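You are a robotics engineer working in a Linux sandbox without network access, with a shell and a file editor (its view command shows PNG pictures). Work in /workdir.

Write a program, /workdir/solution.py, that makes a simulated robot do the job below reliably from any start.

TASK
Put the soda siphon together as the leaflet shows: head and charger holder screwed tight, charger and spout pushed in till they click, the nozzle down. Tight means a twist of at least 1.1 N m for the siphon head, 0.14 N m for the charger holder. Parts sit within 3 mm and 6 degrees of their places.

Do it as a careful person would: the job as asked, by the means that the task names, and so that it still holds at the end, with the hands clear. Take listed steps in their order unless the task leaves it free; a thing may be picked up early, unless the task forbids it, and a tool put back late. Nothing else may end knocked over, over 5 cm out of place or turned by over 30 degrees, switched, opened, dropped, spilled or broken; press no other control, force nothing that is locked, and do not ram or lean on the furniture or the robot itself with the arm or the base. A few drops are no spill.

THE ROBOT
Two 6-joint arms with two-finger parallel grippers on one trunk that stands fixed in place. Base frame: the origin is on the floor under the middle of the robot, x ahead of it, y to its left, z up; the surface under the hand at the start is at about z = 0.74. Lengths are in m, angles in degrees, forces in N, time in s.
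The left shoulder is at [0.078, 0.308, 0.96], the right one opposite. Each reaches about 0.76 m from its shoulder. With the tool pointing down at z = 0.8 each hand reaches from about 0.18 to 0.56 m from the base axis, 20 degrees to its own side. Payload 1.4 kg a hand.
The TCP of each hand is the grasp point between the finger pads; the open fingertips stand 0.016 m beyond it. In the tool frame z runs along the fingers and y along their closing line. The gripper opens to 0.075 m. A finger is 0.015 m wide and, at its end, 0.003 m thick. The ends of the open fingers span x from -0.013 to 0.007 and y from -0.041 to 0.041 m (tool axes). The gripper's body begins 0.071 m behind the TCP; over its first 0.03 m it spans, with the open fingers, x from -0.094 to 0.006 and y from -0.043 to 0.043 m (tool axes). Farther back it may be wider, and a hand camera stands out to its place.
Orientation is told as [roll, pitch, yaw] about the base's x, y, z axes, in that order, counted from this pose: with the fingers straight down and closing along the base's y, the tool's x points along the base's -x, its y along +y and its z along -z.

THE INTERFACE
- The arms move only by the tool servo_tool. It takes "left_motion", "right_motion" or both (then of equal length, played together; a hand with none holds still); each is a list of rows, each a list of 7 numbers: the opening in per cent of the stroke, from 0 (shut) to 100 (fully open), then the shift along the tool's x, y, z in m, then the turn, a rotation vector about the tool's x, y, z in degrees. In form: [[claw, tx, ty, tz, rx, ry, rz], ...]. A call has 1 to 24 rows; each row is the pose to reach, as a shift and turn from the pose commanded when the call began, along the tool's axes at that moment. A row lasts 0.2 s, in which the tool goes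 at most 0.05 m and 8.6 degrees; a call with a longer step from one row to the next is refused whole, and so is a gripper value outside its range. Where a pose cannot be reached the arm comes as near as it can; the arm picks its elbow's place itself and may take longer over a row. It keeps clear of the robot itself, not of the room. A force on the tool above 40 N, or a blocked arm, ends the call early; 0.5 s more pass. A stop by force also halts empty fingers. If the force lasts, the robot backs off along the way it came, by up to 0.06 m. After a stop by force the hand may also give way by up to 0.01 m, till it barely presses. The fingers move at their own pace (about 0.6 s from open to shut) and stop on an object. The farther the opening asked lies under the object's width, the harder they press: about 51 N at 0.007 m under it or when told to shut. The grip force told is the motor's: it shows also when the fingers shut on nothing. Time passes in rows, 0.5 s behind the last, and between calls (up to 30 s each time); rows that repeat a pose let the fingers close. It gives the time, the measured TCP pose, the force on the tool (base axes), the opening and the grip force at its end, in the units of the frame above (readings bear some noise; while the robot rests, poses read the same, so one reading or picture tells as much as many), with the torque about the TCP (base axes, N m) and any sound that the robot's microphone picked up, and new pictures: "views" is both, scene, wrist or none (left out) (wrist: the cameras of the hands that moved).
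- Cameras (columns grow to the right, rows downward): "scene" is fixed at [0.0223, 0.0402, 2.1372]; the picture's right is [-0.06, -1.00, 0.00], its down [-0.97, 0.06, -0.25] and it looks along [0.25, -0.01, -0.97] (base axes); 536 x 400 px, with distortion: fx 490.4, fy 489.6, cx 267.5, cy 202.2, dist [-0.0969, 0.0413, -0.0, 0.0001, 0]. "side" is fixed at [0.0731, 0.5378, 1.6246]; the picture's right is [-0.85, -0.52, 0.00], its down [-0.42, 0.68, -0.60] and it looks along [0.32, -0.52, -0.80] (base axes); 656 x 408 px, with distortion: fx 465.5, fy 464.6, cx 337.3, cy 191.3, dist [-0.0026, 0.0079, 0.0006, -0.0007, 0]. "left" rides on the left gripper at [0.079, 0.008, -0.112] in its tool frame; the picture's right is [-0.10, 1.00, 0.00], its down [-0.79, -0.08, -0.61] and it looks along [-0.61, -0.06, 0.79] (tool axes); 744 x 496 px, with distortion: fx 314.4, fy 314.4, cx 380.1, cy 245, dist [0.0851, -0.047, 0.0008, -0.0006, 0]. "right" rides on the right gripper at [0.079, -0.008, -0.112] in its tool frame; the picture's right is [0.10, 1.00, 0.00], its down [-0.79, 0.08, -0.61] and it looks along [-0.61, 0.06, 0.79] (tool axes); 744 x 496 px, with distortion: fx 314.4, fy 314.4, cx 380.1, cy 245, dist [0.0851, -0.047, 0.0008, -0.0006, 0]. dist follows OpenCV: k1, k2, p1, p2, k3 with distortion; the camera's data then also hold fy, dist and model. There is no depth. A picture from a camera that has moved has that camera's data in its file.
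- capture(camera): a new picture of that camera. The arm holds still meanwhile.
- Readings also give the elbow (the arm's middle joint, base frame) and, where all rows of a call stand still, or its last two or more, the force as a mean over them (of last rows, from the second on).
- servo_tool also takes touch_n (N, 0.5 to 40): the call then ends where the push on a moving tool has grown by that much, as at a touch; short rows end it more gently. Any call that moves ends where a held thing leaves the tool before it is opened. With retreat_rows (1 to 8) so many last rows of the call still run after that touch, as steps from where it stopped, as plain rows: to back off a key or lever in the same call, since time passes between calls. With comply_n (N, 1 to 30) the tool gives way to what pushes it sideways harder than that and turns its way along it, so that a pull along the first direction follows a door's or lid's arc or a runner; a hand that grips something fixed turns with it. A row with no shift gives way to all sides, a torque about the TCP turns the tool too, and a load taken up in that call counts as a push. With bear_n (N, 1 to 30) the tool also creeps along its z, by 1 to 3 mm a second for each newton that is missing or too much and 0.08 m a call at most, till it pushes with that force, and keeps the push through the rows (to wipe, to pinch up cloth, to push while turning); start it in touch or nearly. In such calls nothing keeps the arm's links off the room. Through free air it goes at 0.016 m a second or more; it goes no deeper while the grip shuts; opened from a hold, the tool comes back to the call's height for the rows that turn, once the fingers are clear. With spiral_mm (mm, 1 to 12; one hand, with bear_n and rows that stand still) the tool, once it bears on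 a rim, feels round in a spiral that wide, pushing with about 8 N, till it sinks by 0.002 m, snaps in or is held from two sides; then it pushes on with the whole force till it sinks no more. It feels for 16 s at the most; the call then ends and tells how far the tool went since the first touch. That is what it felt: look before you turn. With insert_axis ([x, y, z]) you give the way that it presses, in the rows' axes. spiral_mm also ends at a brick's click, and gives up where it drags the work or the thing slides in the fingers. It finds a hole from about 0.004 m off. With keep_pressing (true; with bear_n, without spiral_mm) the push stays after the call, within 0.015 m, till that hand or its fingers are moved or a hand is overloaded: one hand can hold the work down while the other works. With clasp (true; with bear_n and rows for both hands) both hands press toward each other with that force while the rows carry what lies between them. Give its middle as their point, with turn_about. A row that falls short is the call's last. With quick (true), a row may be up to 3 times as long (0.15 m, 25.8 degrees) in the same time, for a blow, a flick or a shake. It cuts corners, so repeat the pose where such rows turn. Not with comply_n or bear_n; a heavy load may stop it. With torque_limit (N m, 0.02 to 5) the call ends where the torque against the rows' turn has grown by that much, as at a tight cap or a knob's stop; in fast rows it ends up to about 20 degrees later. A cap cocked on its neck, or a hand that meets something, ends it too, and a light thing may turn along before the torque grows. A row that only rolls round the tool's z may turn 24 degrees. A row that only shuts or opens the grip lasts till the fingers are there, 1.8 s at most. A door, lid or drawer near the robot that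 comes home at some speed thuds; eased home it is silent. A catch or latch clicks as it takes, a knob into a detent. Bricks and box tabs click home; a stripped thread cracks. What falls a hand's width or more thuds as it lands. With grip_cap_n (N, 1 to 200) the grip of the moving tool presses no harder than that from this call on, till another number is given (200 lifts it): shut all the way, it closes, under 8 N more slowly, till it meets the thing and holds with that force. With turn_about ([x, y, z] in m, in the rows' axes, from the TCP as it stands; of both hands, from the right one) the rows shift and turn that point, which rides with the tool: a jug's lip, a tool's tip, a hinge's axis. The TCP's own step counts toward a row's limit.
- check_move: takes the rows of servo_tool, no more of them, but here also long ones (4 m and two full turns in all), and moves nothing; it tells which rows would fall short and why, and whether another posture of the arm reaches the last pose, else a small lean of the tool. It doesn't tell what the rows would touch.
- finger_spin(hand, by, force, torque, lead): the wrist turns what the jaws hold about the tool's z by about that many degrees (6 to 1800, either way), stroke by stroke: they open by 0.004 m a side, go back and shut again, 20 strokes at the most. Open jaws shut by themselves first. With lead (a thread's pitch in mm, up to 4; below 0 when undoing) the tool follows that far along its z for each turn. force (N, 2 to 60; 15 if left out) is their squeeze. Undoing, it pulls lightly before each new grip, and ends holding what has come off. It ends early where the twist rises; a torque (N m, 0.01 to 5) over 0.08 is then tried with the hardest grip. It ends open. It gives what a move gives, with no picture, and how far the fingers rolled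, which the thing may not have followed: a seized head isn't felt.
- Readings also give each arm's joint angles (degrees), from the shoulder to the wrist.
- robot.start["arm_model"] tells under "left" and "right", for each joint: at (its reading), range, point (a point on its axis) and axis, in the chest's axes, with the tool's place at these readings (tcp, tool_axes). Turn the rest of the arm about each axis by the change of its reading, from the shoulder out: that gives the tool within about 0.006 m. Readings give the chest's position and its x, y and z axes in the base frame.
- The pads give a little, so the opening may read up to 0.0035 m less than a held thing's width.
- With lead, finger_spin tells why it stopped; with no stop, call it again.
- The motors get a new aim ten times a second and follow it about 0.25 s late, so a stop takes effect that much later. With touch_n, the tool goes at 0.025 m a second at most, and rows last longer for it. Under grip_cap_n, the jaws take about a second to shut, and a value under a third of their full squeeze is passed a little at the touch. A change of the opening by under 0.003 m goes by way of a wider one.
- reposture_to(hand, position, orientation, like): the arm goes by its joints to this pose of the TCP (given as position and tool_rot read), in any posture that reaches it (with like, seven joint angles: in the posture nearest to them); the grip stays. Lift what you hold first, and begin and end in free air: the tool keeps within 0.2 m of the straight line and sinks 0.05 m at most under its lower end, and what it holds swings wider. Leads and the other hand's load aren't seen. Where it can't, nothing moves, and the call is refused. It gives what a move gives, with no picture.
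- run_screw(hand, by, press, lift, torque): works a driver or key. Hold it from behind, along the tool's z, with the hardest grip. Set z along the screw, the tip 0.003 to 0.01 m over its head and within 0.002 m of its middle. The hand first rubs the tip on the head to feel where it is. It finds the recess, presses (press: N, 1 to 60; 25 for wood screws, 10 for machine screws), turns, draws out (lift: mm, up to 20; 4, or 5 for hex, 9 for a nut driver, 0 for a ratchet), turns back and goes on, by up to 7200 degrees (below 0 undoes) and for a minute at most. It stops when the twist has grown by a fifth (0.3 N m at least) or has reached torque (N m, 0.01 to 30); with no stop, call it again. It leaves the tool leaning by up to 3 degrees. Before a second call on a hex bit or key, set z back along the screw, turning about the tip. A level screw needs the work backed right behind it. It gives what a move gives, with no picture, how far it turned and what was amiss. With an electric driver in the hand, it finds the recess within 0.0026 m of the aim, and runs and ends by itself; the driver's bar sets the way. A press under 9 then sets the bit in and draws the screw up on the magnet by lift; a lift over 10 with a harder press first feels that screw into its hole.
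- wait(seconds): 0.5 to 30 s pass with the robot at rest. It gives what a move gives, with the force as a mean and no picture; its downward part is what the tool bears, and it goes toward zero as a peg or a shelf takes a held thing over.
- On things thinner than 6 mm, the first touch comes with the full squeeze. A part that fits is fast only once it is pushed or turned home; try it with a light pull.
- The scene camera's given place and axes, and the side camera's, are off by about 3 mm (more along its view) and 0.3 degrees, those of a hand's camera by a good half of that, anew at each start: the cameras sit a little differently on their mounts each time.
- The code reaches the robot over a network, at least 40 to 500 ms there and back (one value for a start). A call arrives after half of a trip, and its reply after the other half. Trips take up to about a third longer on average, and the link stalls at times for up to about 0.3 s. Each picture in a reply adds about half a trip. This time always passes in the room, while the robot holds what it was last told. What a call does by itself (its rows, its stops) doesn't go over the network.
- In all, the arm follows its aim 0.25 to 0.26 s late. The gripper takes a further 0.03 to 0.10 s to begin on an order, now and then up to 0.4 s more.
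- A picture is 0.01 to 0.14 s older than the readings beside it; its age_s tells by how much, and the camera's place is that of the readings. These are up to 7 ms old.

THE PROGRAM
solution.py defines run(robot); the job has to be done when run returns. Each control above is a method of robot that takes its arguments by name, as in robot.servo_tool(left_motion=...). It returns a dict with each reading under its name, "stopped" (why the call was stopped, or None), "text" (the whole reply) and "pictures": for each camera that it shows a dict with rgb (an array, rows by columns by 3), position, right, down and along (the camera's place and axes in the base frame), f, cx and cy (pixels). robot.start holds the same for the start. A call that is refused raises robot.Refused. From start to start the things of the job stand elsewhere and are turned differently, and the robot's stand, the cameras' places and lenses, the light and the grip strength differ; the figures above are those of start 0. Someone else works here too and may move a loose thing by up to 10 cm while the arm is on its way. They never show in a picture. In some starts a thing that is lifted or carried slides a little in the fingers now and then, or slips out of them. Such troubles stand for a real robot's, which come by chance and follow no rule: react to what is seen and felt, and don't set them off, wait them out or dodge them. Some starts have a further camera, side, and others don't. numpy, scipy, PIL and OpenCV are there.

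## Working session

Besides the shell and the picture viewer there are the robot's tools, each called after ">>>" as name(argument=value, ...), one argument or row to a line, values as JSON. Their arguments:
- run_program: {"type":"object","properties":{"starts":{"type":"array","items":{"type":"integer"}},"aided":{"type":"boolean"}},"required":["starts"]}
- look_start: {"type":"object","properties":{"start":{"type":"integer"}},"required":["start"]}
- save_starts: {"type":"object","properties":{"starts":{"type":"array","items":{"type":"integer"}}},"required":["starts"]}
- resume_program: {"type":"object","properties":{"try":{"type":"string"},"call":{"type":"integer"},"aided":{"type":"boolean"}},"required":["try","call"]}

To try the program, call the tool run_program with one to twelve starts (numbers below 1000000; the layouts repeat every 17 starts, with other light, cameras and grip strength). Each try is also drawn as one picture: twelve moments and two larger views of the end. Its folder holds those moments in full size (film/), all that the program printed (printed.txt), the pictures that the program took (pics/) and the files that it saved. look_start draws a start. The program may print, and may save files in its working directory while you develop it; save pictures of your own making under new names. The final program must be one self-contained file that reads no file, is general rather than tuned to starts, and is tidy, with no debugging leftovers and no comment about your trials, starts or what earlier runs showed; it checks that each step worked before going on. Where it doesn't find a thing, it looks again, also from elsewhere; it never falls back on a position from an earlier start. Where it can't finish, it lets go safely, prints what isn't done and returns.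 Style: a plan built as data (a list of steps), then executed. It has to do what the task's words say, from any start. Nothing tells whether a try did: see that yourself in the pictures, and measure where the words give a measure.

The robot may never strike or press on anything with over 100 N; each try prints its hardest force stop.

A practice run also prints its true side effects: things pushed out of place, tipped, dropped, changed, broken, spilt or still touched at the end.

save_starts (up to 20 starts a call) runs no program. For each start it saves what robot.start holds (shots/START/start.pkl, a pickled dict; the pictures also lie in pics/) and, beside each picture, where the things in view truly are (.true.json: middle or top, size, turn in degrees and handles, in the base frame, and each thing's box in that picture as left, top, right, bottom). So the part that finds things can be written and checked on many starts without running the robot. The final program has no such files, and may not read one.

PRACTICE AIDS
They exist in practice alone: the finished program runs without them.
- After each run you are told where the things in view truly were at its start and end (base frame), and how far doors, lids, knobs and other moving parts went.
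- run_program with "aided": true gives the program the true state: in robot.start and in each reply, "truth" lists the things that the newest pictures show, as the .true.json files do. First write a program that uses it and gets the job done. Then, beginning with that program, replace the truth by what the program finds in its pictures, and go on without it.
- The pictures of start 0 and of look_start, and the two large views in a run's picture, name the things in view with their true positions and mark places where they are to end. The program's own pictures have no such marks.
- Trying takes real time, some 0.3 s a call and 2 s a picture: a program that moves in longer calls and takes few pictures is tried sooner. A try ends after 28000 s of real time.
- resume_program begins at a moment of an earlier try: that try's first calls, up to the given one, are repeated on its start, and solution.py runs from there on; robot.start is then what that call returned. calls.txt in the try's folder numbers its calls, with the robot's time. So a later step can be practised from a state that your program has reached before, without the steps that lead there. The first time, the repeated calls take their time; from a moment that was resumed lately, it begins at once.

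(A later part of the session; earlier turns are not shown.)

```bash
cd /workdir; cat src/f_find.py src/g_space.py
```

```text
# ---------------------------------------------------------------- finding the things

BENCH = ((0.13, 0.64), (-0.58, 0.48))
LYING = {"tube": pose((0, 0, 4 * MM), turn(Y, 86))}
IN_BLOCK = pose(R=turn(Z, [0, 180])) @ pose(np.array([50.2, 18, 47]) * MM, turn(Z, 90))
# name: its colour, the middle of that colour in the thing (mm), half its width (mm), turns to try (degrees)
MARKS = {
    "bottle": ("red", (0, 0, 70), 30, [0]),
    "gasket": ("orange", (0, 0, 4), 14, [0]),
    "foot": ("black", (0, 0, 10), 40, [0]),
    "block": ("wood", (0, 0, 28), 45, range(0, 180, 20)),
    "tube": ("blue", (0, 0, 148), 11, range(0, 360, 15)),
    "sleeve": ("white top", (0, 0, 56), 17, [0]),
    "holder": ("black", (0, 0, 40), 16, [0]),
    "charger": ("gold", (0, 0, 38), 10, [0]),
    "head": ("gold", (52, 0, 50), 9, range(0, 360, 20)),
    "spout": ("black", (-18, 0, 0), 10, range(0, 360, 20)),
}
ENOUGH = {"bottle": 0.4, "gasket": 0.4, "foot": 0.35, "block": 0.35, "tube": 0.3, "sleeve": 0.35, "holder": 0.4,
          "charger": 0.35, "head": 0.3, "spout": 0.3, "left": 0.3, "right": 0.3}
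MOVED = (spread((12, 12, 0.1), (0.1, 0.1, 12)), spread((2, 2, 5), (5, 5, 15)), spread((5, 1, 5), (4, 10, 4)))


def resting_poses(name):
    """The ways a thing may rest, as poses over the point (0, 0) of the table, with how far each may be off."""
    turns = MARKS[name][3]
    free = np.ptp(turns) / len(turns)
    if name == "tube":
        ways = [(LYING[name], spread((60, 60, 0.7), (0.5, 0.5, free))),
                (pose((0, 0, 8 * MM), turn(Y, 21)), spread((60, 60, 5), (6, 6, 6)))]
    elif name == "spout":
        ways = []
    else:
        ways = [(np.eye(4), spread((60, 60, 0.1), (0.1, 0.1, free)))]
    return [(pose((0, 0, TABLE), turn(Z, yaw)) @ T, cov) for T, cov in ways for yaw in turns]


def patches_of(view, camera, scene, colour, height, size, count):
    """Places at this height over the table where the picture shows an unexplained patch of a colour."""
    cell = 3 * MM
    grid = np.stack(np.meshgrid(*(np.arange(*span, cell) for span in BENCH), [height]), -1)[:, :, 0]
    seen = apply(inverse(camera), grid)
    uv = view.lens.pixels(seen)
    level = sample(view.colour(colour), uv) * view.lens.inside(uv)
    lit = level > 0.1
    depth, surface, _ = cast(scene, unit(seen[lit]))
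    level[lit] *= (depth > norm(seen[lit]) - 15 * MM) & (np.array(PALETTE)[surface] != colour)
    scale = size * MM / cell
    level = cv2.morphologyEx(level, cv2.MORPH_CLOSE, np.ones((2 * int(min(scale, 5)) + 1,) * 2))
    blob = cv2.GaussianBlur(level, (0, 0), 0.6 * scale) - 0.9 * cv2.GaussianBlur(level, (0, 0), 1.8 * scale)
    peaks = (blob >= cv2.dilate(blob, np.ones((2 * int(scale) + 1,) * 2))) & (blob > 0.1)
    return grid[peaks][np.argsort(-blob[peaks])[:count]]


class Eyes:
    """Keeps the belief in step with the hand cameras' pictures."""

    def __init__(self, belief, widths, grey):
        self.belief, self.widths, self.grey = belief, widths, grey

    def view(self, side, picture):
        return View(side, picture, self.grey[side])

    def learn_grey(self, side, shots):
        """The table's colour in this camera: the middle of the brighter half of the table's middle."""
        grid = np.stack(np.meshgrid(np.linspace(0.2, 0.46, 40), np.linspace(-0.3, 0.2, 60), [TABLE]), -1).reshape(-1, 3)
        colours = []
        for camera, picture in shots:
            lens = Lens(picture)
            uv = lens.pixels(apply(inverse(camera), grid))
            u, v = uv[lens.inside(uv) & (uv[:, 1] < 200)].astype(int).T
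            colours.append(picture["rgb"][v, u])
        colours = np.vstack(colours).astype(float) + 1
        shade = colours / colours.mean(1, keepdims=True)
        self.grey[side] = np.median(shade, 0) * np.percentile(colours.mean(1), 60)

    def match(self, view, name, belief=None):
        belief = belief or self.belief
        scene = scenery(belief, self.widths, view.camera)
        shape, _ = scene.pop(name)
        prior, J = belief.relative(name, view.camera)
        match = Match(view, shape, prior, J @ belief.P @ J.T, list(scene.values()))
        match.name, match.J = name, J
        return match

    def accept(self, match):
        self.belief.update(match.J, *match.evidence())

    def track(self, view, name, widely=False):
        """Refines a known thing. True if it is seen, False if it should show but does not, else None.
        It may also be sought widely, in case it has moved on the table, in the fingers or on its base."""
        belief, parent = self.belief, self.belief.parent[name]
        match, enough = self.match(view, name), ENOUGH[name] * (0.85 if parent is None else 0.6)
        if not match.find() or match.outline.share < 0.25:
            return None
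        plain = match.outline.share > 0.6 and match.blur() < 20
        match.polish()
        support = match.support * (norm(match.z) < 5.5 and match.outline.share > 0.2)
        if widely and support < 0.6:
            trial = belief.copy()
            trial.loosen(name, MOVED[bool(parent) + (parent in SIDES)], SHAPES[name].centre)
            wide = self.match(view, name, trial)
            if wide.find() and wide.draw():
                wide.scan(6)
                wide.polish()
            if wide.support > max(enough + 0.08, support + 0.1) and wide.outline.share > 0.3 and norm(wide.z) < 4.5:
                belief.P, match, support = trial.P, wide, wide.support
        self.note(view, match)
        if support > enough:
            self.accept(match)
            return True
        return False if plain and support < 0.75 * enough else None

    def note(self, view, match):
        pass

    def guesses(self, view, name, belief):
        """For each likely place of a thing: how many pixels it may be off, and the ways that it may rest there."""
        colour, mark, size, _ = MARKS[name]
        if name == "spout" and "block" in belief.local:
            for hole in IN_BLOCK:
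                yield 6, [(hole, spread((1.5, 1.5, 1), (3, 2, 6)), "block")]
        camera, scene = belief.pose(view.camera), list(scenery(belief, self.widths, view.camera).values())
        for height, ways in itertools.groupby(resting_poses(name), lambda w: round(apply(w[0], np.array(mark) * MM)[2], 3)):
            ways = list(ways)
            for place in patches_of(view, camera, scene, colour, height, size, 3):
                yield (int(4 + (0.5 * size + 3) * MM * view.lens.f[0] / norm(place - origin(camera))),
                       [(shifted(T, place - apply(T, np.array(mark) * MM)), cov, None) for T, cov in ways])

    def candidates(self, view, name):
        """The best fit for each likely place of a thing, best first."""
        belief, found = self.belief.copy(), []
        belief.forget(name)
        for reach, ways in list(self.guesses(view, name, belief)):
            trials = []
            for way in ways:
                belief.put(name, *way)
                match = self.match(view, name, belief)
                match.start = way
                if match.draw() and match.outline.share > 0.45:
                    match.scan(reach, bends=len(ways) == 1)
                    trials.append(match)
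            trials = sorted(trials, key=lambda m: -m.support)[:3]
            for match in trials:
                if match.draw():
                    match.scan(5)
                match.polish()
            trials = [m for m in trials if m.support > 0 and m.outline.share > 0.45]
            found += sorted(trials, key=lambda m: -m.support)[:1]
        return sorted(found, key=lambda m: -m.support)

    def adopt(self, match):
        self.belief.put(match.name, *match.start)
        self.accept(match)
        if self.belief.parent[match.name] == "block":
            self.belief.attach(match.name, None)

    def track_all(self, view, sought=None):
        """Refines the known things, the surest to be told first; returns what was told of each."""
        return {name: self.track(view, name, name == sought) for name in MARKS if name in self.belief.local}

    def track_fingers(self, view):
        """The fingers show where the camera sits on its hand."""
        return self.track(view, view.side)


class Shot:
    """A picture with the postures that it was taken in."""

    def __init__(self, eyes, side, picture):
        self.side, self.picture = side, picture
        self.q, self.heading = dict(eyes.belief.q), dict(eyes.belief.heading)

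    def recall(self, eyes):
        for side in SIDES:
            eyes.belief.moved(side, self.q[side])
        eyes.belief.heading = dict(self.heading)
        return self.picture and eyes.view(self.side, self.picture)


def find_leaflet(eyes, shots):
    """Tries all places of the leaning sheet for a border that is white inside and not outside."""
    share, zero = np.linspace(0.02, 0.98, 30), np.zeros(30)
    border = [(np.c_[zero + out, (share - 0.5) * 420], 1) for out in (5, 295)]
    border += [(np.c_[share * 300, zero + y], 1) for y in (-205, 205)]
    border += [(np.c_[zero + out, (share - 0.5) * 420], -1) for out in (-8, 308)]
    border += [(np.c_[share * 300, zero + y], -1) for y in (-218, 218)]
    up, across = np.vstack([b[0] for b in border]).T
    points, signs = np.c_[up * 0.543, across, up * 0.84] * MM, np.repeat([b[1] for b in border], 30)
    x, y, yaw = (a.ravel() for a in np.meshgrid(np.arange(0.46, 0.66, 0.007), np.arange(-0.22, 0.22, 0.008), [-3, 0, 3]))
    poses, score = pose(np.c_[x, y, 0 * x + TABLE], turn(Z, yaw)), 0
    for shot in shots:
        view = shot.recall(eyes)
        uv = view.lens.pixels(apply(inverse(eyes.belief.pose(view.camera)) @ poses, points))
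        white = cv2.GaussianBlur(view.colour("paper"), (0, 0), 1.5)
        score = score + (sample(white, uv) * view.lens.inside(uv)) @ signs
    eyes.belief.put("leaflet", poses[score.argmax()], spread(0, 0))


def find_in_shots(eyes, shots, name):
    """Adopts the place of a thing that most of the pictures agree on."""
    best, now = None, Shot(eyes, None, None)
    for shot in shots:
        for match in eyes.candidates(shot.recall(eyes), name)[:1]:
            if match.support < ENOUGH[name]:
                continue
            trial = Eyes(eyes.belief.copy(), eyes.widths, eyes.grey)
            trial.adopt(match)
            votes = [trial.track(other.recall(trial), name) for other in shots if other is not shot]
            merit = match.support - ENOUGH[name] + 0.1 * votes.count(True) - 0.15 * votes.count(False)
            if merit > (best[0] if best else 0):
                best = merit, trial.belief
        if best and best[0] > 0.3:
            break
    if best:
        vars(eyes.belief).update(vars(best[1]))
    now.recall(eyes)
    return bool(best)


def read_survey(eyes, shots):
    """Finds the things, and the arms' errors with them, from pictures of the whole table."""
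    belief, now = eyes.belief, Shot(eyes, None, None)
    for side in SIDES:
        eyes.learn_grey(side, [(belief.arm_at(side, s.q[side])[0] @ MOUNTS[side], s.picture)
                               for s in shots if s.side == side])
    for shot in shots:
        view = shot.recall(eyes)
        eyes.track_fingers(view)
        eyes.track_all(view)
        for name in ("bottle", "gasket", "foot", "block"):
            if name not in belief.local:
                for match in eyes.candidates(view, name)[:1]:
                    if match.support > ENOUGH[name] + 0.15 and match.outline.share > 0.7:
                        eyes.adopt(match)
    belief.P = belief.first_doubt.copy()
    for name in belief.things():
        belief.loosen(name, spread((8, 8, 0.1), (0.1, 0.1, 3)))
    for side in SIDES:
        for name in (side + " offset", side + " base"):
            belief.P[belief.slot[name], belief.slot[name]] *= 0.25
    for shot in shots:
        view = shot.recall(eyes)
        eyes.track_fingers(view)
        eyes.track_all(view)
    find_leaflet(eyes, shots)
    for name in ("bottle", "gasket", "foot", "block", "spout", "tube", "head", "charger", "holder", "sleeve"):
        if name not in belief.local:
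            find_in_shots(eyes, shots, name)
    now.recall(eyes)


# ---------------------------------------------------------------- keeping clear

# Balls (x, y, z, radius) in mm that fill a finger, with y counted from its inner face, and the rest of the hand.
FINGER_BALLS = np.array([
    (-4, 1.3, 14.5, 1.6), (4, 1.3, 14.5, 1.6), (-8.5, 2, 8, 2.2), (3, 2.4, 8, 2.5), (-13.5, 2.5, 0, 2.7), (-5, 3, 0, 3),
    (2, 3.3, 0, 3.3), (-19, 3, -9, 3.2), (-9, 3.8, -9, 4), (1, 4.4, -9, 4.5), (-26, 4, -20, 4.5), (-13, 5, -20, 5.3),
    (-1, 6.5, -20, 6.5), (-36, 5, -33, 5.3), (-20, 7, -33, 7.2), (-3, 9, -33, 9), (-55, 7, -51, 7.5), (-38, 8, -48, 8.5),
    (-22, 10, -48, 10), (-5, 13, -48, 12), (-84, 13, -65, 14), (-62, 13, -63, 13), (-36, 13, -61, 12), (-6, 14, -61, 12)])
BODY_BALLS = np.array([(x, y, -67, 8) for x in (-6, -30) for y in (-24, -8, 8, 24)]
                      + [(x, y, -89, 20) for x in (-16, -44, -74) for y in (-25, 0, 25)]
                      + [(-44, 0, -118, 33), (-44, 0, -150, 35), (15, 0, -125, 13), (48, 0, -125, 13)])
LINK_RADII = np.array([40, 46, 44, 46] + [44] * 5 + [58] + [46] * 4) * MM
PLATE = Shape(Hull(box((-150, 162), (-440, 440), (798, 857)), "hand"))
MAST = Shape(rod((-50, 0, 850), (-50, 0, 1500), 42, "hand"))
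SURROUNDINGS = Shape(*(Hull(box((-500, 300), (side * near, side * 1200), (-100, top)), "none")
                       for side in (-1, 1) for near, top in ((465, 60), (550, 130))),
                     *(Hull(box((-20, 300), (side * 480, side * 1200), (0, 270)), "none") for side in (-1, 1)),
                     Hull(box((190, 400), (-1200, 1200), (-100, 1000)), "none"))


def hand_balls(side, width):
    finger = FINGER_BALLS + [0, width / 2 / MM, 0, 0]
    return np.vstack([finger, finger * [1, -1, 1, 1], BODY_BALLS, (87, 8 * OUTWARD[side], -122, 23)]) * MM


def robot_balls(belief, side, q, width, load=None):
    """Centres and radii of balls that fill an arm in these postures: the hand, its load, then the links."""
    T, joints = belief.arm_at(side, q)
    balls = hand_balls(side, width)
    if load is not None:
        shape, local = load
        balls = np.vstack([balls, np.c_[apply(local, shape.filling[:, :3]), shape.filling[:, 3]]])
    wrist = apply(T, WRIST)
    motor = wrist + unit(joints[..., 4, :] - wrist) * 50 * MM
    line = lambda a, b, n: [joints[..., a, :] + s * (joints[..., b, :] - joints[..., a, :]) for s in np.arange(n) / n]
    links = np.stack([wrist, motor, (motor + joints[..., 3, :]) / 2] + line(3, 2, 6) + line(2, 1, 5), -2)
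    return np.concatenate([apply(T, balls[:, :3]), links], -2), np.r_[balls[:, 3], LINK_RADII]


class Room:
    """The clearances of one arm, with a given opening and load, from everything else."""
    FAR = 0.05

    def __init__(self, belief, widths, side, width=None, without=()):
        self.belief, self.side, self.width = belief, side, widths[side] if width is None else width
        carried = {s: belief.load(s) for s in SIDES}
        loads = {s: (SHAPES[n], belief.local[n]) if n and n not in without else None for s, n in carried.items()}
        self.load = loads[side]
        self.shapes = {n: (SHAPES[n], belief.pose(n)) for n in belief.things()
                       if n not in without and n not in carried.values()}
        self.shapes.update(plate=(PLATE, np.eye(4)), mast=(MAST, np.eye(4)))
        if "leaflet" in belief.local:
            self.shapes["surroundings"] = SURROUNDINGS, pose(origin(belief.pose("leaflet")))
        other = OTHER[side]
        self.other = robot_balls(belief, other, belief.q[other], widths[other], loads[other])
        self.barred = np.reshape([q[side] for barred, q in belief.barred
                                  if barred == side and effort(q[other], belief.q[other]) < 10], (-1, 6))
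        self.names = list(self.shapes) + ["table", "arm", "shoulder", "barred"]

    def gaps(self, q):
        """For each posture, the gap to each of self.names; at most FAR."""
        centres, radii = robot_balls(self.belief, self.side, q, self.width, self.load)
        gaps = [shape.gap(T, centres, radii, self.FAR).min(1) for shape, T in self.shapes.values()]
        gaps.append((centres[..., 2] - radii).min(1) - TABLE)
        theirs, sizes = self.other
        reach = (radii + self.FAR)[:, None]
        near = ((centres > (theirs.T - sizes).min(1) - reach) & (centres < (theirs.T + sizes).max(1) + reach)).all(-1)
        apart = np.full(near.shape, np.inf)
        apart[near] = (cdist(centres[near], theirs) - sizes).min(1)
        gaps.append((apart - radii).min(1))
        hand, upper = slice(1 - len(LINK_RADII)), centres[:, -3::2]
        own = np.concatenate([upper, np.tile(self.belief.chains[self.side].points[:2], (len(q), 1, 1))], 1)
        gaps.append((norm(centres[:, None, hand] - own[:, :, None]) - radii[hand]).min((1, 2)) - 47 * MM)
        gaps.append(((effort(q[:, None], self.barred) - 4) * 3 * MM).min(1, initial=self.FAR))
        return np.minimum(np.transpose(gaps), self.FAR)

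    def needs(self, usual, **special):
        """Gaps to keep, in mm: the usual one, or a special one from things named."""
        return np.array([special.get(name, usual + {"arm": 8, "mast": 8}.get(name, 0)) for name in self.names]) * MM


def joint_line(a, b, degrees=2.0):
    count = int(np.degrees(norm((b - a) * [1, 1, 1, 0.6, 0.6, 0.4])) / degrees) + 1
    return a + np.arange(1, count + 1)[:, None] / count * (b - a)


def effort(a, b):
    return np.degrees(norm((b - a) * [1, 1, 1, 0.6, 0.6, 0.4]))


def tool_turns(tilts, azimuths, rolls=(0,)):
    """Turns of the tool: leaning from straight down toward an azimuth, then rolled about the fingers."""
    tilt, azimuth, roll = (a.ravel() for a in np.meshgrid(tilts, azimuths, rolls, indexing="ij"))
    return turn(Z, azimuth) @ turn(Y, -tilt) @ DOWN @ turn(Z, roll)


def route(room, start, goal):
    """Postures that lead clear from one posture to another, or None."""
    belief, side = room.belief, room.side
    ends = belief.arm_at(side, np.array([start, goal]))[0]

    def stations(q, T):
        shifts = [Z * up for up in (0.04, 0.08, 0.13, 0.19)] + [-T[:3, 2] * back + Z * up for back in (0.05, 0.1)
                                                                for up in (0, 0.06)]
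        postures, room_left = belief.posture(side, shifted(T, np.array(shifts)))
        raised = q + np.radians([(0, -12, 0, 0, 0, 0), (0, 0, -18, 0, 0, 0), (0, -20, -10, 10, 0, 0)])
        return [q, *postures[room_left > 1], *np.clip(raised, *(belief.chains[side].limits + [0.03, -0.03]).T)]

    places = np.array([(x, y * OUTWARD[side], z) for x in (0.26, 0.38) for y in (0.12, 0.25, 0.38) for z in (1.0, 1.1)])
    hubs, room_left = belief.posture(side, pose(places[:, None], tool_turns([10, 40], [0])).reshape(-1, 4, 4))
    nodes = np.array([start, goal, *stations(start, ends[0])[1:], *stations(goal, ends[1])[1:], *hubs[room_left > 1]])
    at_ends = room.gaps(np.array([start, goal]))
    for margin in (22, 12, 5):
        full = room.needs(margin)
        needs = lambda q: np.minimum(full, np.min(at_ends[:, None] - 1.5 * MM + 0.3 * MM * np.array(
            [effort(q, start), effort(q, goal)])[..., None], 0))
        usable = (room.gaps(nodes) >= needs(nodes)).all(1)
        cost = np.where(usable & usable[:, None], effort(nodes, nodes[:, None]) + 6, 0)
        cleared = set()
        for _ in range(120):
            before = dijkstra(cost, indices=0, return_predecessors=True)[1]
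            if before[1] < 0:
                break
            chain = [1]
            while chain[0]:
                chain.insert(0, before[chain[0]])
            for a, b in set(zip(chain, chain[1:])) - cleared:
                line = joint_line(nodes[a], nodes[b])
                if (room.gaps(line) < needs(line)).any():
                    cost[a, b] = cost[b, a] = 0
                    break
                cleared.add((a, b))
            else:
                return nodes[chain[1:]]
    return None
```

```bash
cd /workdir; cat src/h_motion.py; cat mk.sh; cat show.sh; cat lib.py ed.py
```

```text
# ---------------------------------------------------------------- moving

STROKE = 0.075
STIFFNESS = np.array([80, 80, 80, 10, 10, 10])
FRICTION = np.radians([0.32, 1.1, 0.66, 0.76, 0.58, 0.6])


class Trouble(Exception):
    """A step did not go as planned."""


class Drive:
    """The command of an arm's joints. They stick: a moving joint trails its command by middle +- band."""

    def __init__(self, q):
        self.command, self.known = q, True
        self.trail = np.c_[np.zeros(6), FRICTION]
        self.P = np.tile(np.diag(np.radians([0.25, 0.1]) ** 2), (6, 1, 1))
        self.heading = np.zeros(6)

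    def edge(self, heading):
        return self.trail[:, 0] + heading * self.trail[:, 1]

    def lead(self, q, change):
        """How far the command must run ahead for the joints to go on from q by this change."""
        heading, lag = np.sign(change), self.command - q
        edge = self.edge(heading)
        taken_up = (heading == self.heading) & ((lag - edge) * heading > -0.5 * self.trail[:, 1])
        known = np.where(taken_up | ((lag - edge) * heading > 0), lag, edge - heading * np.radians(0.1))
        lead = edge + (known - edge) * np.exp(-np.abs(change) / np.radians(2))
        return np.where(np.abs(change) > np.radians(0.02), lead, lag)

    def learn(self, before, goal, q):
        """Takes in where the joints came to rest after a move in free air."""
        moved, lag = np.minimum((q - before) * np.sign(goal - before), np.abs(goal - before)) > np.radians(0.15), self.command - q
        self.heading = np.where(moved, np.sign(q - before), self.heading)
        if not self.known:
            self.command, self.known = q + np.where(moved, self.edge(self.heading), np.clip(lag, self.edge(-1), self.edge(1))), True
            self.P[:, 0, 0] += np.radians(0.25) ** 2
            return
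        self.P += np.diag(np.radians([0.045, 0.008]) ** 2) * min(1 + effort(before, q), 30)
        H = np.c_[np.ones(6), self.heading] * moved[:, None]
        PH = rotate(self.P, H)
        gain = PH / (dot(H, PH) + np.radians(0.17) ** 2)[:, None]
        self.trail += gain * np.clip(lag - self.edge(self.heading), -0.025, 0.025)[:, None]
        self.trail[:, 1] = np.clip(self.trail[:, 1], 0.65 * FRICTION, 1.35 * FRICTION)
        self.P -= gain[:, :, None] * PH[:, None, :]

    def lose(self, q):
        """The robot has changed the command by itself."""
        self.command, self.known, self.heading = q + self.trail[:, 0], False, np.zeros(6)


class Rig:
    """The robot with what is known of it, and its moves in true poses."""

    def __init__(self, robot):
        self.robot = robot
        self.chains = {side: Chain(robot.start, side) for side in SIDES}
        self.belief, self.widths = Belief(self.chains), {}
        self.eyes = Eyes(self.belief, self.widths, {})
        self.claw = {side: 100.0 for side in SIDES}
        self.grips, self.missing, self.heard, self.spot = {}, {}, "", None
        self.read(robot.start)
        self.drives = {side: Drive(self.belief.q[side]) for side in SIDES}

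    def read(self, reply):
        self.reply = reply
        for side in SIDES:
            self.belief.moved(side, self.chains[side].read(reply))
            self.widths[side] = reply[side + "_width"]

    def call(self, name, **arguments):
        try:
            reply = getattr(self.robot, name)(**arguments)
        except self.robot.Refused as refusal:
            raise Trouble(f"the robot refused a call ({refusal})") from None
        self.heard += str(reply.get("heard") or "")
        if "clock" in reply:
            self.read(reply)
        return reply

    def lose(self, name):
        """A thing has to be looked for, near where it last was."""
        self.missing[name] = apply(self.belief.pose(name), SHAPES[name].centre)
        self.belief.forget(name)

    def feel_grips(self):
        """Fingers that have shut all the way have lost what they held."""
        for side in [side for side in self.grips if self.widths[side] < 2.5 * MM]:
            name = self.belief.load(side)
            del self.grips[side]
            if name:
                self.lose(name)
            raise Trouble(f"the {name or 'siphon'} has slipped out of the fingers")

    def picture(self, side):
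        return self.call("capture", camera=side)["pictures"][side]

    def commands(self, side, path, pace):
        """Joint commands, one to a row, that take the arm along a path of postures in spite of its sticking."""
        chain, drive = self.chains[side], copy.copy(self.drives[side])
        last, rows = self.belief.q[side], []
        for corner in path:
            change = corner - last
            dense = chain.frames(last + np.linspace(0, 1, 9)[:, None] * change)[0]
            steps = twist_to(dense[:-1], dense[1:])
            size = 8 * max(norm(steps[:, :3]).max() / 0.04, np.degrees(norm(steps[:, 3:]).max()) / 7)
            count = int(max(size, effort(last, corner) / 8) / pace) + 1
            part = last + np.arange(1, count + 1)[:, None] / count * change + drive.lead(last, change)
            first = twist_to(*chain.frames(np.array([drive.command, part[0]]))[0])
            if norm(first[:3]) > 0.047 or np.degrees(norm(first[3:])) > 8.1:
                rows += list(np.linspace(drive.command, part[0], 4)[1:-1])
            rows += list(part)
            last, drive.command, drive.heading = corner, part[-1], np.sign(change)
        return np.array(rows)

    def rows(self, side, commands):
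        now, *poses = self.chains[side].frames(np.vstack([self.drives[side].command, commands]))[0]
        steps = inverse(now) @ np.array(poses)
        return np.c_[np.full(len(steps), self.claw[side]), origin(steps), np.degrees(rot_log(axes(steps)))].tolist()

    def play(self, commands, **options):
        """Sends equally many commands to one arm or both; False if the call fell short."""
        for i in range(0, len(next(iter(commands.values()))), 24):
            motions = {side + "_motion": self.rows(side, rows[i:i + 24]) for side, rows in commands.items()}
            reply = self.call("servo_tool", **motions, **options)
            done = not reply["stopped"] and "out of reach" not in reply["text"]
            for side, rows in commands.items():
                self.drives[side].command = rows[i:i + 24][-1]
                for row in re.findall(side + r" hand out of reach\D*(\d+)", reply["text"]):
                    self.belief.barred.append((side, self.belief.q | {side: rows[min(i + int(row), len(rows) - 1)]}))
                if not done:
                    self.drives[side].lose(self.belief.q[side])
            self.feel_grips()
            if not done:
                return False
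        return True

    def follow(self, side, path, pace=0.8, free=True, rest=2, **options):
        """Runs along a path of postures. In free air the joints' lag is learnt from the readings."""
        path = np.vstack([self.belief.q[side], path])
        commands = self.commands(side, path[1:], pace)
        done = self.play({side: np.vstack([commands] + [commands[-1]] * rest)}, **options)
        if done and free and rest:
            self.drives[side].learn(*path[-2:], self.belief.q[side])
        return done

    def strain(self, side, force=(0, 0, 0), at=(0, 0, 0), torque=(0, 0, 0)):
        """What the command needs in addition for the hand to exert a force at a point of the room, and a torque."""
        q = self.belief.q[side]
        J = self.chains[side].jacobian(q + self.belief.joint_errors(side, q))[1]
        return np.r_[force, torque + np.cross(at - origin(self.belief.pose(side)), force)] @ J / STIFFNESS

    def ramp(self, goals, rest=2):
        """Changes the commands of one arm or both evenly."""
        count = max(int(effort(self.drives[side].command, goal) / 2) + 1 for side, goal in goals.items())
        share = np.minimum(np.arange(1, count + rest + 1) / count, 1)[:, None]
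        return self.play({side: self.drives[side].command * (1 - share) + goal * share for side, goal in goals.items()})

    def relax(self, *sides):
        """The arms cease to press."""
        self.ramp({side: self.belief.q[side] + self.drives[side].trail[:, 0] for side in sides})
        for side in sides:
            self.drives[side].heading = np.zeros(6)

    def miss(self, side, goal, point=(0, 0, 0)):
        """How far a point of the tool is from where it would be at the goal, and the tool's turn, in mm and degrees."""
        now = self.belief.pose(side)
        return (apply(now, point) - apply(goal, point)) / MM, np.degrees(norm(twist_to(now, goal)[3:]))

    def line(self, side, goal, step=0.03):
        """Postures on the straight way of the tool to a pose."""
        now = self.belief.pose(side)
        twist = twist_to(now, goal)
        count = int(max(norm(twist[:3]) / step, np.degrees(norm(twist[3:])) / 15)) + 1
        path, room = self.belief.posture(side, nudged(now, twist * np.arange(1, count + 1)[:, None] / count))
        if room.min() < -1.5:
            raise Trouble(f"the {side} hand cannot reach its goal")
        return path

    def go(self, side, goal, pace=0.5, **options):
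        """Straight to a pose."""
        return self.follow(side, self.line(side, goal), pace, **options)

    def trim(self, side, goal, mm, point=(0, 0, 0), loose=Z, tries=6):
        """Small moves until a point of the tool is within mm of its place, or within 2.5 mm along loose.
        Shoulder and elbow can only jump, so the wrist does the finest part."""
        for _ in range(tries):
            off, angle = self.miss(side, goal, point)
            across = np.eye(3) - np.outer(loose, loose)
            if abs(off @ loose) > 2.5 or angle > 1.5:
                self.go(side, goal, 0.15)
                continue
            if norm(across @ off) < mm:
                return True
            q = self.belief.q[side]
            T, J = self.chains[side].jacobian(q)
            reach = across @ (carry(rotate(axes(T), point)) @ J)[:3, 3:5]
            change = np.linalg.solve(reach.T @ reach + 0.03 ** 2 * np.eye(2), -reach.T @ off * MM)
            if np.degrees(norm(change)) > 1.2:
                self.go(side, goal, 0.15)
                continue
            change[norm(reach.T) * np.abs(change) < 0.4 * mm * MM] = 0
            self.follow(side, q + np.r_[0, 0, 0, change, 0], 0.3)
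        return False

    def travel(self, side, goal, pace=0.8):
        """Through free air to a posture."""
        for _ in range(3):
            width = max(self.widths[side], self.claw[side] / 100 * STROKE)
            path = route(Room(self.belief, self.widths, side, width), self.belief.q[side], goal)
            if path is None:
                break
            for i, corner in enumerate(path, 1):
                if not self.follow(side, corner, pace, rest=2 * (i == len(path))):
                    break
            else:
                return
        raise Trouble(f"the {side} arm finds no free way")

    def grip(self, side, width):
        """Sets the opening; 0 shuts the fingers on what is between them."""
        self.claw[side] = float(np.clip(width / STROKE * 100, 0, 100))
        return self.play({side: np.array([self.drives[side].command] * 2)})
#!/bin/bash
# mk.sh [resume state] [extra file]: development build
cd /workdir
{ echo 'import os; os.environ["OMP_NUM_THREADS"]="1"; os.environ["OPENBLAS_NUM_THREADS"]="1"'; cat src/[a-y]_*.py dev.py pk.py; echo "RESUME = '${1:+/workdir/runs/$1}'"; [ -n "$2" ] && cat $2; } > solution.py
python3 -c "import ast;ast.parse(open('solution.py').read())"
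#!/bin/bash
# show.sh RUN from-pattern [lines]
grep -v "go miss" /workdir/runs/$1/log.txt | awk "/$2/,0" | grep -v '^  File\|^    ~\|^    [a-z_]*(' | grep -v "^ #.*servo.*n[1-4] p.*/[0-9]*  *$" | sed 's/ T\[[^]]*\]//; s/  */ /g' | cut -c1-${4:-175} | head -${3:-70}
import os; os.environ['OMP_NUM_THREADS']='1'; os.environ['OPENBLAS_NUM_THREADS']='1'
import glob,pickle,time
for _f in sorted(glob.glob('/workdir/src/[a-y]_*.py')): exec(compile(open(_f).read(),_f,'exec'))
from dv import *
exec(open('/workdir/pk.py').read())
np.set_printoptions(precision=2,suppress=True,linewidth=200)
cv2.setNumThreads(1)
NAMES={'siphon foot':'foot','siphon bottle':'bottle','neck sleeve':'sleeve','riser tube':'tube','head gasket':'gasket','siphon head':'head','siphon spout':'spout','soda charger':'charger','charger holder':'holder','drying block':'block','leaflet':'leaflet'}
def state(d,i):
    s,_,tr,_=pload(f'/workdir/runs/{d}/state{i}.pkl'); rig=Rig.__new__(Rig); vars(rig).update(s); return rig
fmt=lambda a:' '.join('  .' if not np.isfinite(x) else f'{x:3.0f}' for x in a)
def sub(f,a,b):
    f='/workdir/'+f; s=open(f).read(); assert s.count(a)==1,(f,a,s.count(a)); open(f,'w').write(s.replace(a,b))
def between(f,a,b,new):
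    f='/workdir/'+f; s=open(f).read(); i=s.index(a); j=s.index(b,i+1) if b else len(s); open(f,'w').write(s[:i]+new+s[j:])
```

```bash
cd /workdir; cat src/d_belief.py src/e_vision.py
```

```text
# ---------------------------------------------------------------- what is known of the poses

TABLE = 0.74
MOUNT = pose(np.array([79.1, -8, -112]) * MM,
             orthonormal(np.array([[0.0979, 0.9952, 0], [-0.7871, 0.0772, -0.6119], [-0.609, 0.0601, 0.7909]]).T))
MOUNTS = {"right": MOUNT, "left": np.diag([1, -1, 1, 1]) @ MOUNT @ np.diag([-1, 1, 1, 1])}
BACKLASH = np.radians([-0.13, -0.04, -0.01, 0, -0.06, -0.08])
WANDER = spread(0.8, 0.15)


class Belief:
    """One Kalman filter over the arms' errors and the poses of all things.

    Each entry has six numbers. A pose is held against its parent: the room (None), a hand or another thing.
    A hand is its arm's base, the joints with their offsets and sag, a wander that changes with the posture,
    and the tool's own offset."""

    def __init__(self, chains):
        self.chains = chains
        kinds = ("", " base", " offset", " sag", " wander", " camera")
        names = [side + kind for side in SIDES for kind in kinds] + list(SHAPES)
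        self.slot = {name: slice(6 * i, 6 * i + 6) for i, name in enumerate(names)}
        self.P = np.zeros((6 * len(names),) * 2)
        self.parent, self.local, self.hands, self.barred = {}, {}, {}, []
        self.q = {side: chains[side].zero for side in SIDES}
        self.heading = {side: np.zeros(6) for side in SIDES}
        for side in SIDES:
            self.put(side + " base", pose(chains[side].points[0], turn(Y, -0.95)), spread(8, 0.5))
            self.put(side + " offset", np.zeros(6), spread(np.radians(0.35) / MM, 3.5))
            self.put(side + " sag", np.radians([0, 1.1, 0, 4, 9, 0]), np.diag(np.radians([0, 0.8, 0.8, 3, 5, 0]) ** 2))
            self.put(side + " wander", np.zeros(6), WANDER)
            self.put(side, pose(np.array([1.2, 0, -2]) * MM), spread(2, 0.3))
            self.put(side + " camera", MOUNTS[side], spread(1.5, 0.25), side)
        self.first_doubt = self.P.copy()

    def put(self, name, local, cov, parent=None):
        self.forget(name)
        self.parent[name], self.local[name] = parent, local
        self.P[self.slot[name], self.slot[name]] = cov

    def forget(self, name):
        self.P[self.slot[name]] = self.P[:, self.slot[name]] = 0
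        self.local.pop(name, None)
        self.parent.pop(name, None)

    def things(self):
        return [name for name in SHAPES if name in self.local]

    def root(self, name):
        """The hand that carries a thing, or else the thing that stands on the table under it."""
        while name not in SIDES and self.parent[name]:
            name = self.parent[name]
        return name

    def stack(self, name):
        """The thing and all that stands or falls with it."""
        return [other for other in self.things() if self.root(other) == self.root(name)]

    def load(self, side):
        return next((name for name in self.things() if self.parent[name] == side), None)

    def copy(self):
        other = copy.copy(self)
        other.P, other.parent, other.local = self.P.copy(), dict(self.parent), dict(self.local)
        other.q, other.heading, other.hands = dict(self.q), dict(self.heading), dict(self.hands)
        return other

    # -- hands

    def base(self, side):
        return self.local[side + " base"] @ pose(-self.chains[side].points[0])

    def joint_errors(self, side, q):
        offset = self.local[side + " offset"] + BACKLASH * self.heading[side]
        return offset + self.local[side + " sag"] * self.chains[side].levers(q + offset)

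    def arm_at(self, side, q):
        """The true pose of the tool and the true places of the joints at these readings."""
        T, _, points = self.chains[side].frames(q + self.joint_errors(side, q))
        base = self.base(side)
        return nudged(base @ T, self.local[side + " wander"]) @ self.local[side], apply(base, points)

    def posture(self, side, goal):
        """The readings at which the tool truly has this pose, and the room left to the arm's limits in degrees."""
        chain = self.chains[side]
        flange = nudged(goal @ inverse(self.local[side]), -self.local[side + " wander"])
        bent, spare = chain.solve(inverse(self.base(side)) @ flange)
        q = bent - self.joint_errors(side, bent - self.joint_errors(side, bent))
        room = np.degrees(np.minimum(q - chain.limits[:, 0], chain.limits[:, 1] - q).min(-1))
        return q, np.minimum(room, spare / MM - 3)

    def eased(self, side, goal):
        """The same pose of the tool, leaning by up to 20 degrees where the wrist cannot bend that far."""
        chain, q = self.chains[side], self.posture(side, goal)[0]
        excess = np.clip(q[..., 3] - np.clip(q[..., 3], *(chain.limits[3] + np.radians([8, -8]))), -0.35, 0.35)
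        return pose(origin(goal), rot_exp(-chain.frames(q)[1][..., 3, :] * excess[..., None]) @ axes(goal))

    def moved(self, side, q):
        change = q - self.q[side]
        self.heading[side] = np.where(np.abs(change) > np.radians(0.15), np.sign(change), self.heading[side])
        self.q[side] = q
        self.hands.pop(side, None)
        travel = np.degrees(norm(change * [1, 1, 1, 0.7, 0.7, 0.5]))
        keep, slot = np.exp(-travel / 80 - 0.02 * min(travel, 1)), self.slot[side + " wander"]
        self.local[side + " wander"] = self.local[side + " wander"] * keep
        self.P[slot] *= keep
        self.P[:, slot] *= keep
        self.P[slot, slot] += WANDER * (1 - keep ** 2)

    # -- poses

    def pose(self, name):
        if name is None:
            return np.eye(4)
        if name in SIDES:
            if name not in self.hands:
                self.hands[name] = self.arm_at(name, self.q[name])[0]
            return self.hands[name]
        return self.pose(self.parent[name]) @ self.local[name]

    def linear(self, name):
        """A pose in the room, and how its twist follows from the filter's entries."""
        J = np.zeros((6, len(self.P)))
        if name is None:
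            return np.eye(4), J
        if name in SIDES:
            chain, q, base = self.chains[name], self.q[name], self.local[name + " base"]
            bent = q + self.joint_errors(name, q)
            flange, by_joint = chain.jacobian(bent)
            above = nudged(self.base(name) @ flange, self.local[name + " wander"])
            J[:, self.slot[name + " base"]] = carry(origin(above) - origin(base))
            J[:, self.slot[name + " offset"]] = both(axes(base)) @ by_joint
            J[:, self.slot[name + " sag"]] = both(axes(base)) @ by_joint * chain.levers(bent)
            J[:, self.slot[name + " wander"]] = np.eye(6)
        else:
            above, J = self.linear(self.parent[name])
        T = above @ self.local[name]
        J = carry(origin(T) - origin(above)) @ J
        J[:, self.slot[name]] += both(axes(above))
        return T, J

    def relative(self, name, frame):
        """A pose in the axes of another, and how its twist in those axes follows from the entries."""
        (T, J), (F, K) = self.linear(name), self.linear(frame)
        return inverse(F) @ T, both(axes(F).T) @ (J - carry(origin(T) - origin(F)) @ K)

    def doubt(self, name, frame, point=(0, 0, 0)):
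        """The covariance of a point of a thing, in the axes of another."""
        T, J = self.relative(name, frame)
        J = (carry(rotate(axes(T), point)) @ J)[:3]
        return J @ self.P @ J.T

    def loosen(self, name, cov, point=(0, 0, 0)):
        """The thing may have moved about this point of it; cov is given in its parent's axes."""
        M = np.eye(6) if self.local[name].ndim == 1 else carry(-rotate(axes(self.local[name]), point))
        self.P[self.slot[name], self.slot[name]] += M @ cov @ M.T

    def attach(self, name, parent):
        """From now on the thing moves with this parent."""
        local, J = self.relative(name, parent)
        M = np.eye(len(self.P))
        M[self.slot[name]] = J
        self.P = M @ self.P @ M.T
        self.parent[name], self.local[name] = parent, local

    def update(self, J, information, pull):
        """Takes in a measurement with the cost (J x)' information (J x) / 2 - pull' (J x)."""
        PJ = self.P @ J.T
        gain = PJ @ np.linalg.inv(np.eye(len(J)) + information @ J @ PJ)
        step = gain @ pull
        self.P = self.P - gain @ information @ PJ.T
        self.P, self.hands = (self.P + self.P.T) / 2, {}
        for name, local in self.local.items():
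            own = step[self.slot[name]]
            self.local[name] = local + own if local.ndim == 1 else nudged(local, own)

    def tie(self, name, frame, point, at, rows, mm, axis=None, degrees=1.0):
        """A point of the thing lies at the given place of the frame along the frame's axes named by rows;
        axis = (direction in the thing, direction in the frame) makes these two agree as well."""
        T, J = self.relative(name, frame)
        J = carry(rotate(axes(T), point)) @ J
        information, error = np.zeros((6, 6)), np.r_[np.asarray(at) - apply(T, point), 0, 0, 0]
        information[rows, rows] = (np.asarray(mm) * MM) ** -2
        if axis is not None:
            now, wanted = rotate(axes(T), axis[0]), unit(axis[1])
            error[3:] = unit(cross(now, wanted)) * np.radians(degrees_between(now, wanted))
            information[3:, 3:] = (np.eye(3) - np.outer(wanted, wanted)) / np.radians(degrees) ** 2
        self.update(J, information, information @ error)


# ---------------------------------------------------------------- seeing

def ramp(x, zero, one):
    return np.clip((x - zero) / (one - zero), 0, 1)


# How well a colour suits a surface, from its brightness v and its green and blue shares g and b; the table is 1.
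COLOURS = {
    "black": lambda v, g, b: ramp(v, 0.7, 0.42) * ramp(b, 0.55, 0.75) * ramp(b, 1.6, 1.3),
    "red": lambda v, g, b: ramp(g, 0.78, 0.58) * ramp(b - g, -0.16, -0.08),
    "orange": lambda v, g, b: ramp(g, 0.74, 0.62) * ramp(b - g, -0.06, -0.13) * ramp(v, 0.22, 0.42),
    "gold": lambda v, g, b: ramp(g, 0.58, 0.68) * ramp(b - g, -0.2, -0.38),
    "wood": lambda v, g, b: ramp(g, 0.58, 0.68) * ramp(b - g, -0.07, -0.16) * ramp(b - g, -0.48, -0.36),
    "blue": lambda v, g, b: ramp(b, 1.18, 1.52),
    "paper": lambda v, g, b: ramp(v, 0.95, 1.3) * ramp(b, 0.65, 0.8) * ramp(b, 1.4, 1.2),
    "white top": lambda v, g, b: ramp(v, 0.75, 1.1) * ramp(b, 0.65, 0.8) * ramp(b, 1.4, 1.2) * ramp(
        v / (cv2.morphologyEx(v, cv2.MORPH_OPEN, np.ones((27, 27))) + 0.01), 1.04, 1.22),
    "white": lambda v, g, b: ramp(v, 0.2, 0.4) * ramp(b, 0.65, 0.8) * ramp(b, 1.4, 1.2),
}
LOOKS_LIKE = {"hand": "black", "black top": "black", "hole": "black", "gold top": "gold"}
PALETTE = [LOOKS_LIKE.get(s, s) for s in SURFACES]
NONE, HAND = SURFACES.index("none"), SURFACES.index("hand")


def sample(image, uv):
    """Bilinear samples at an array of pixels with three dimensions."""
    uv = uv.astype(np.float32)
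    return cv2.remap(image, uv[..., 0], uv[..., 1], cv2.INTER_LINEAR, borderMode=cv2.BORDER_REPLICATE)


def windows(image, uv, reach):
    """The square patches around some pixels."""
    uv = np.round(uv).astype(int)
    low = uv.min(0)
    crop = cv2.warpAffine(image, np.c_[np.eye(2), reach - low], (uv.max(0) - low + 2 * reach + 1).tolist(),
                          flags=cv2.INTER_NEAREST)
    return sliding_window_view(crop, (2 * reach + 1,) * 2)[uv[:, 1] - low[1], uv[:, 0] - low[0]]


class View:
    """A hand camera's picture, with its colours told against the table's."""

    def __init__(self, side, picture, grey):
        self.side, self.camera, self.lens = side, side + " camera", Lens(picture)
        self.image = picture["rgb"].astype(np.float32) / np.float32(grey)
        self.maps = {}

    def colour(self, name):
        if "shares" not in self.maps:
            red, green, blue = cv2.split(cv2.GaussianBlur(self.image, (0, 0), 0.7))
            self.maps["shares"] = (np.maximum(np.maximum(red, green), blue), (green + 0.05) / (red + 0.05),
                                   (blue + 0.05) / (red + 0.05))
        if name not in self.maps:
            self.maps[name] = COLOURS[name](*self.maps["shares"])
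        return self.maps[name]

    def edges(self):
        """Each pixel's edge strength times the cosine and the sine of twice its direction."""
        if "edges" not in self.maps:
            tone = cv2.GaussianBlur(np.sqrt(self.image + 0.05), (0, 0), 0.8)
            gx, gy = cv2.Sobel(tone, -1, 1, 0, scale=0.125), cv2.Sobel(tone, -1, 0, 1, scale=0.125)
            xx, yy, xy = (cv2.transform(a * b, np.ones((1, 3))) for a, b in ((gx, gx), (gy, gy), (gx, gy)))
            size = np.sqrt(xx + yy) + 1e-6
            gain = 1 / (size * (size + 0.014))
            self.maps["edges"] = ((xx - yy) * gain, 2 * xy * gain)
        return self.maps["edges"]

    def suits(self, outline, fetch):
        """How well the colours on both sides suit each point of an outline; fetch(map, points, side) reads a map."""
        result = None
        for a, b in set(zip(outline.inner, outline.outer)):
            chosen, weight = np.flatnonzero((outline.inner == a) & (outline.outer == b)), np.float32(1)
            for own, far, side in ((PALETTE[a], PALETTE[b], -1), (PALETTE[b], PALETTE[a], 1)):
                if own in COLOURS:
                    weight = weight * (0.2 + 0.8 * fetch(self.colour(own), chosen, side))
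                elif own == "none" and far in COLOURS and far != "white":
                    weight = weight * (1 - 0.3 * fetch(self.colour(far), chosen, side))
            if np.ndim(weight):
                result = np.ones((len(outline.uv),) + weight.shape[1:], np.float32) if result is None else result
                result[chosen] = weight
        return 1 if result is None else result


def scenery(belief, widths, camera, without=()):
    """All known shapes with their poses in a camera's axes."""
    back = inverse(belief.pose(camera))
    shapes = {name: SHAPES[name] for name in belief.things()}
    shapes.update({side: hand_shape(side, round(widths[side], 4)) for side in SIDES})
    return {name: (shape, back @ belief.pose(name)) for name, shape in shapes.items() if name not in without}


def cast(scene, rays):
    """Distance, surface and the number in the scene of what each ray from the camera meets first."""
    depth, surface, number = np.full(len(rays), np.inf), np.zeros(len(rays), int), np.full(len(rays), -1)
    for i, (shape, T) in enumerate(scene):
        d, s = shape.cast(T, rays)
        nearer = d < depth
        depth[nearer], surface[nearer], number[nearer] = d[nearer], s[nearer], i
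    return depth, surface, number


class Outline:
    """The visible edges of a shape whose pose T is given in the camera's axes."""

    def __init__(self, shape, T, lens, others, count=150):
        self.lens, self.points, self.share = lens, np.zeros((0, 3)), 0.0
        distance = max(norm(apply(T, shape.centre)), 0.06)
        spacing = max(2.2 * distance / lens.f[0], shape.radius / 50)
        points, tangents = shape.edges(origin(inverse(T)), spacing)
        seen, along = apply(T, points), tangents @ axes(T).T
        across = cross(unit(seen), along)
        keep = lens.inside(lens.pixels(seen), 4) & (norm(across) > 0.1)
        if not keep.any():
            return
        length = (norm(across) * spacing * lens.f[0] / norm(seen))[keep]
        points, tangents, seen, across = points[keep], tangents[keep], seen[keep], unit(across[keep])
        aside = across * 0.25 * distance / lens.f[0]
        rays = unit(np.vstack([seen - aside, seen + aside]))
        depth, surface = (a.reshape(2, -1) for a in shape.cast(T, rays))
        own = (depth.max(0) > norm(seen) - MM) & (surface[0] != surface[1])
        points, tangents, seen, across = points[own], tangents[own], seen[own], across[own]
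        depth, surface = depth[:, own], surface[:, own]
        wide = aside[own] * 6
        near, behind, _ = (a.reshape(2, -1) for a in cast(others, unit(np.vstack([seen - wide, seen + wide]))))
        surface = np.where((near < depth - MM) & (surface == NONE), behind, surface)
        looks = np.array(PALETTE)[surface]
        clear = (near.min(0) > norm(seen) - 3 * MM) & ~((looks[0] == looks[1]) & (behind == HAND).any(0))
        self.share = clear.sum() / max(len(clear), 1) * keep.mean()
        self.length = length[own] @ clear
        run = np.cumsum(length[own] * clear) / max(self.length / count, 1.5)
        chosen = np.flatnonzero(np.diff(np.floor(run), prepend=0))
        self.points, self.tangents = points[chosen], tangents[chosen]
        self.inner, self.outer = surface[:, chosen]
        self.across = across[chosen] @ axes(T)
        self.place(T)

    def place(self, T):
        """Projects the same points for another pose: pixels, normals, and pixels per twist."""
        seen = apply(T, self.points)
        self.uv = self.lens.pixels(seen)
        by_shift = np.swapaxes(self.lens.pixels(seen[:, None] + 1e-5 * np.eye(3)) - self.uv[:, None], 1, 2) / 1e-5
        tangent = unit(rotate(by_shift, self.tangents @ axes(T).T))
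        normal = tangent[:, ::-1] * [-1, 1]
        self.normal = normal * np.where(dot(normal, rotate(by_shift, self.across @ axes(T).T)) < 0, -1, 1)[:, None]
        self.by_twist = np.concatenate([by_shift, -by_shift @ skew(seen - origin(T))], -1)
        self.normal_by_twist = np.einsum("ni,nij->nj", self.normal, self.by_twist)


class Match:
    """A shape fitted to a picture. The pose is prior + root @ z, so z counts standard deviations."""

    def __init__(self, view, shape, prior, cov, others):
        self.view, self.shape, self.prior, self.others = view, shape, prior, others
        values, vectors = np.linalg.eigh(cov + spread(0.3, 0.2))
        self.root = vectors * np.sqrt(values)
        self.z, self.support, self.outline = np.zeros(6), 0.0, None

    def pose(self):
        return nudged(self.prior, self.root @ self.z)

    def draw(self):
        self.outline = Outline(self.shape, self.pose(), self.view.lens, self.others)
        return len(self.outline.points) >= 12 and self.view.lens.inside(self.outline.uv).all()

    def blur(self):
        """How many pixels the prior leaves open."""
        return np.sqrt((norm(self.outline.by_twist @ self.root) ** 2).mean(0).max())

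    def scan(self, reach, bends=True):
        """Tries all shifts within reach for a few changes of size and tilt, and keeps the best."""
        line, view = self.outline, self.view
        field = line.by_twist @ self.root
        mean = field.mean(0)
        still = np.linalg.svd(mean)[2][2:].T
        _, sizes, ways = np.linalg.svd(line.normal_by_twist @ self.root @ still, full_matrices=False)
        steps = np.minimum(2.0 * sizes[:3] / np.sqrt(len(field)) / 1.3, [5, 2, 1] if bends else 0).astype(int)
        trials = np.array(list(itertools.product(*(np.arange(-n, n + 1) * 2.2 / (n + 0.3) for n in steps))))
        trials = trials[norm(trials) < 2.9] @ ways[:3] @ still.T
        offsets = np.clip(np.round(np.einsum("nij,tj->tni", field, trials)), -25, 25).astype(int)
        slack = np.abs(offsets).max()
        angle = 2 * np.arctan2(line.normal[:, 1], line.normal[:, 0]).astype(np.float32)[:, None, None]
        cos, sin = (windows(m, line.uv, reach + slack) for m in view.edges())
        response = np.maximum(cos * np.cos(angle) + sin * np.sin(angle), 0) * view.suits(
            line, lambda m, i, side: windows(m, line.uv[i] + 2 * side * line.normal[i], reach + slack))
        response = cv2.dilate(response.reshape(-1, response.shape[2]), np.ones((3, 3))).reshape(response.shape)
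        patches = sliding_window_view(response, (2 * reach + 1,) * 2, axis=(1, 2))
        shifts = np.stack(np.meshgrid(*[np.arange(-reach, reach + 1)] * 2), -1) @ np.linalg.pinv(mean).T
        best = -np.inf
        for trial, offset in zip(trials, offsets + slack):
            fit = cv2.blur(patches[np.arange(len(offset)), offset[:, 1], offset[:, 0]].mean(0), (2, 2), anchor=(0, 0))
            score = fit - dot(self.z + trial + shifts, self.z + trial + shifts) / 150
            if score.max() > best:
                best, at = score.max(), np.unravel_index(score.argmax(), score.shape)
                z, self.support = self.z + trial + shifts[at], fit[at]
        self.z = z

    def probe(self, reach):
        """The distance along each normal to the likeliest edge, and how good that edge is."""
        line, view = self.outline, self.view
        s = np.arange(-reach - 1.25, reach + 1.3, 0.5)
        path = line.uv[:, None] + s[:, None] * line.normal[:, None]
        beside = (line.normal[:, ::-1] * [-1, 1])[:, None]
        profile = sum(sample(view.image, path + k * beside) for k in (-1, 0, 1)) / 3
        step = norm(profile[:, 3:] - profile[:, :-3])
        s, path = (s[3:] + s[:-3]) / 2, (path[:, 3:] + path[:, :-3]) / 2
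        angle = 2 * np.arctan2(line.normal[:, 1], line.normal[:, 0])[:, None]
        cos, sin = (sample(m, path) for m in view.edges())
        good = np.maximum(cos * np.cos(angle) + sin * np.sin(angle), 0) * view.suits(
            line, lambda m, i, side: sample(m, path[i] + 2 * side * line.normal[i, None]))
        peak = (step[:, 1:-1] >= step[:, 2:]) & (step[:, 1:-1] > step[:, :-2])
        score = peak * good[:, 1:-1] * np.sqrt(step[:, 1:-1]) * np.exp(-0.5 * (s[1:-1] / (0.8 * reach)) ** 2)
        rows, i = np.arange(len(score)), score.argmax(1) + 1
        a, b, c = step[rows, i - 1], step[rows, i], step[rows, i + 1]
        found = score.max(1) > 0
        return np.where(found, s[i] + 0.25 * (a - c) / np.minimum(a - 2 * b + c, -1e-6), 0), found * good[rows, i]

    def settle(self, reach):
        """One round of robust least squares on the edges near the outline."""
        self.outline.place(self.pose())
        gap, good = self.probe(reach)
        J = self.outline.normal_by_twist
        A, start = J @ self.root, self.z
        trust = good * min(self.outline.length / 6, 40) / len(gap) / max(0.5, reach / 3) ** 2
        for _ in range(5):
            miss = gap - A @ (self.z - start)
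            weight = trust / (1 + (miss / (reach / 3)) ** 2)
            self.z = np.linalg.solve(A.T @ (weight[:, None] * A) + np.eye(6), A.T @ (weight * (gap + A @ start)))
        self.support = float(np.mean(good * ramp(np.abs(gap - A @ (self.z - start)), 1.6, 0.6)))
        self.information, self.pull = J.T @ (weight[:, None] * J), J.T @ (weight * (gap + A @ start))

    def find(self, guess=None, reach=70):
        """Looks near the guess, or as far around the prior as that leaves open. False if the shape is out of view."""
        if guess is not None:
            self.z = np.linalg.solve(self.root, twist_to(self.prior, guess))
        if not self.draw():
            return False
        if self.blur() > 1.2:
            self.scan(int(min(3.5 * self.blur() + 2, reach)))
        return True

    def polish(self):
        for reaches in ((4, 3), (2, 1.5, 1.5)):
            if not self.draw():
                self.support = 0.0
                return
            for reach in reaches:
                self.settle(reach)

    def evidence(self):
        """The fit as information, no surer than shapes and lenses allow."""
        T = self.pose()
        middle = apply(T, self.outline.points.mean(0))
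        floor = spread(0.12 + 0.7 * norm(middle), 0.3)
        floor[:3, :3] += np.outer(middle, middle) * 0.005 ** 2
        M = carry(origin(T) - middle)
        soften = np.linalg.inv(np.eye(6) + self.information @ M @ floor @ M.T)
        return soften @ self.information, soften @ self.pull
```

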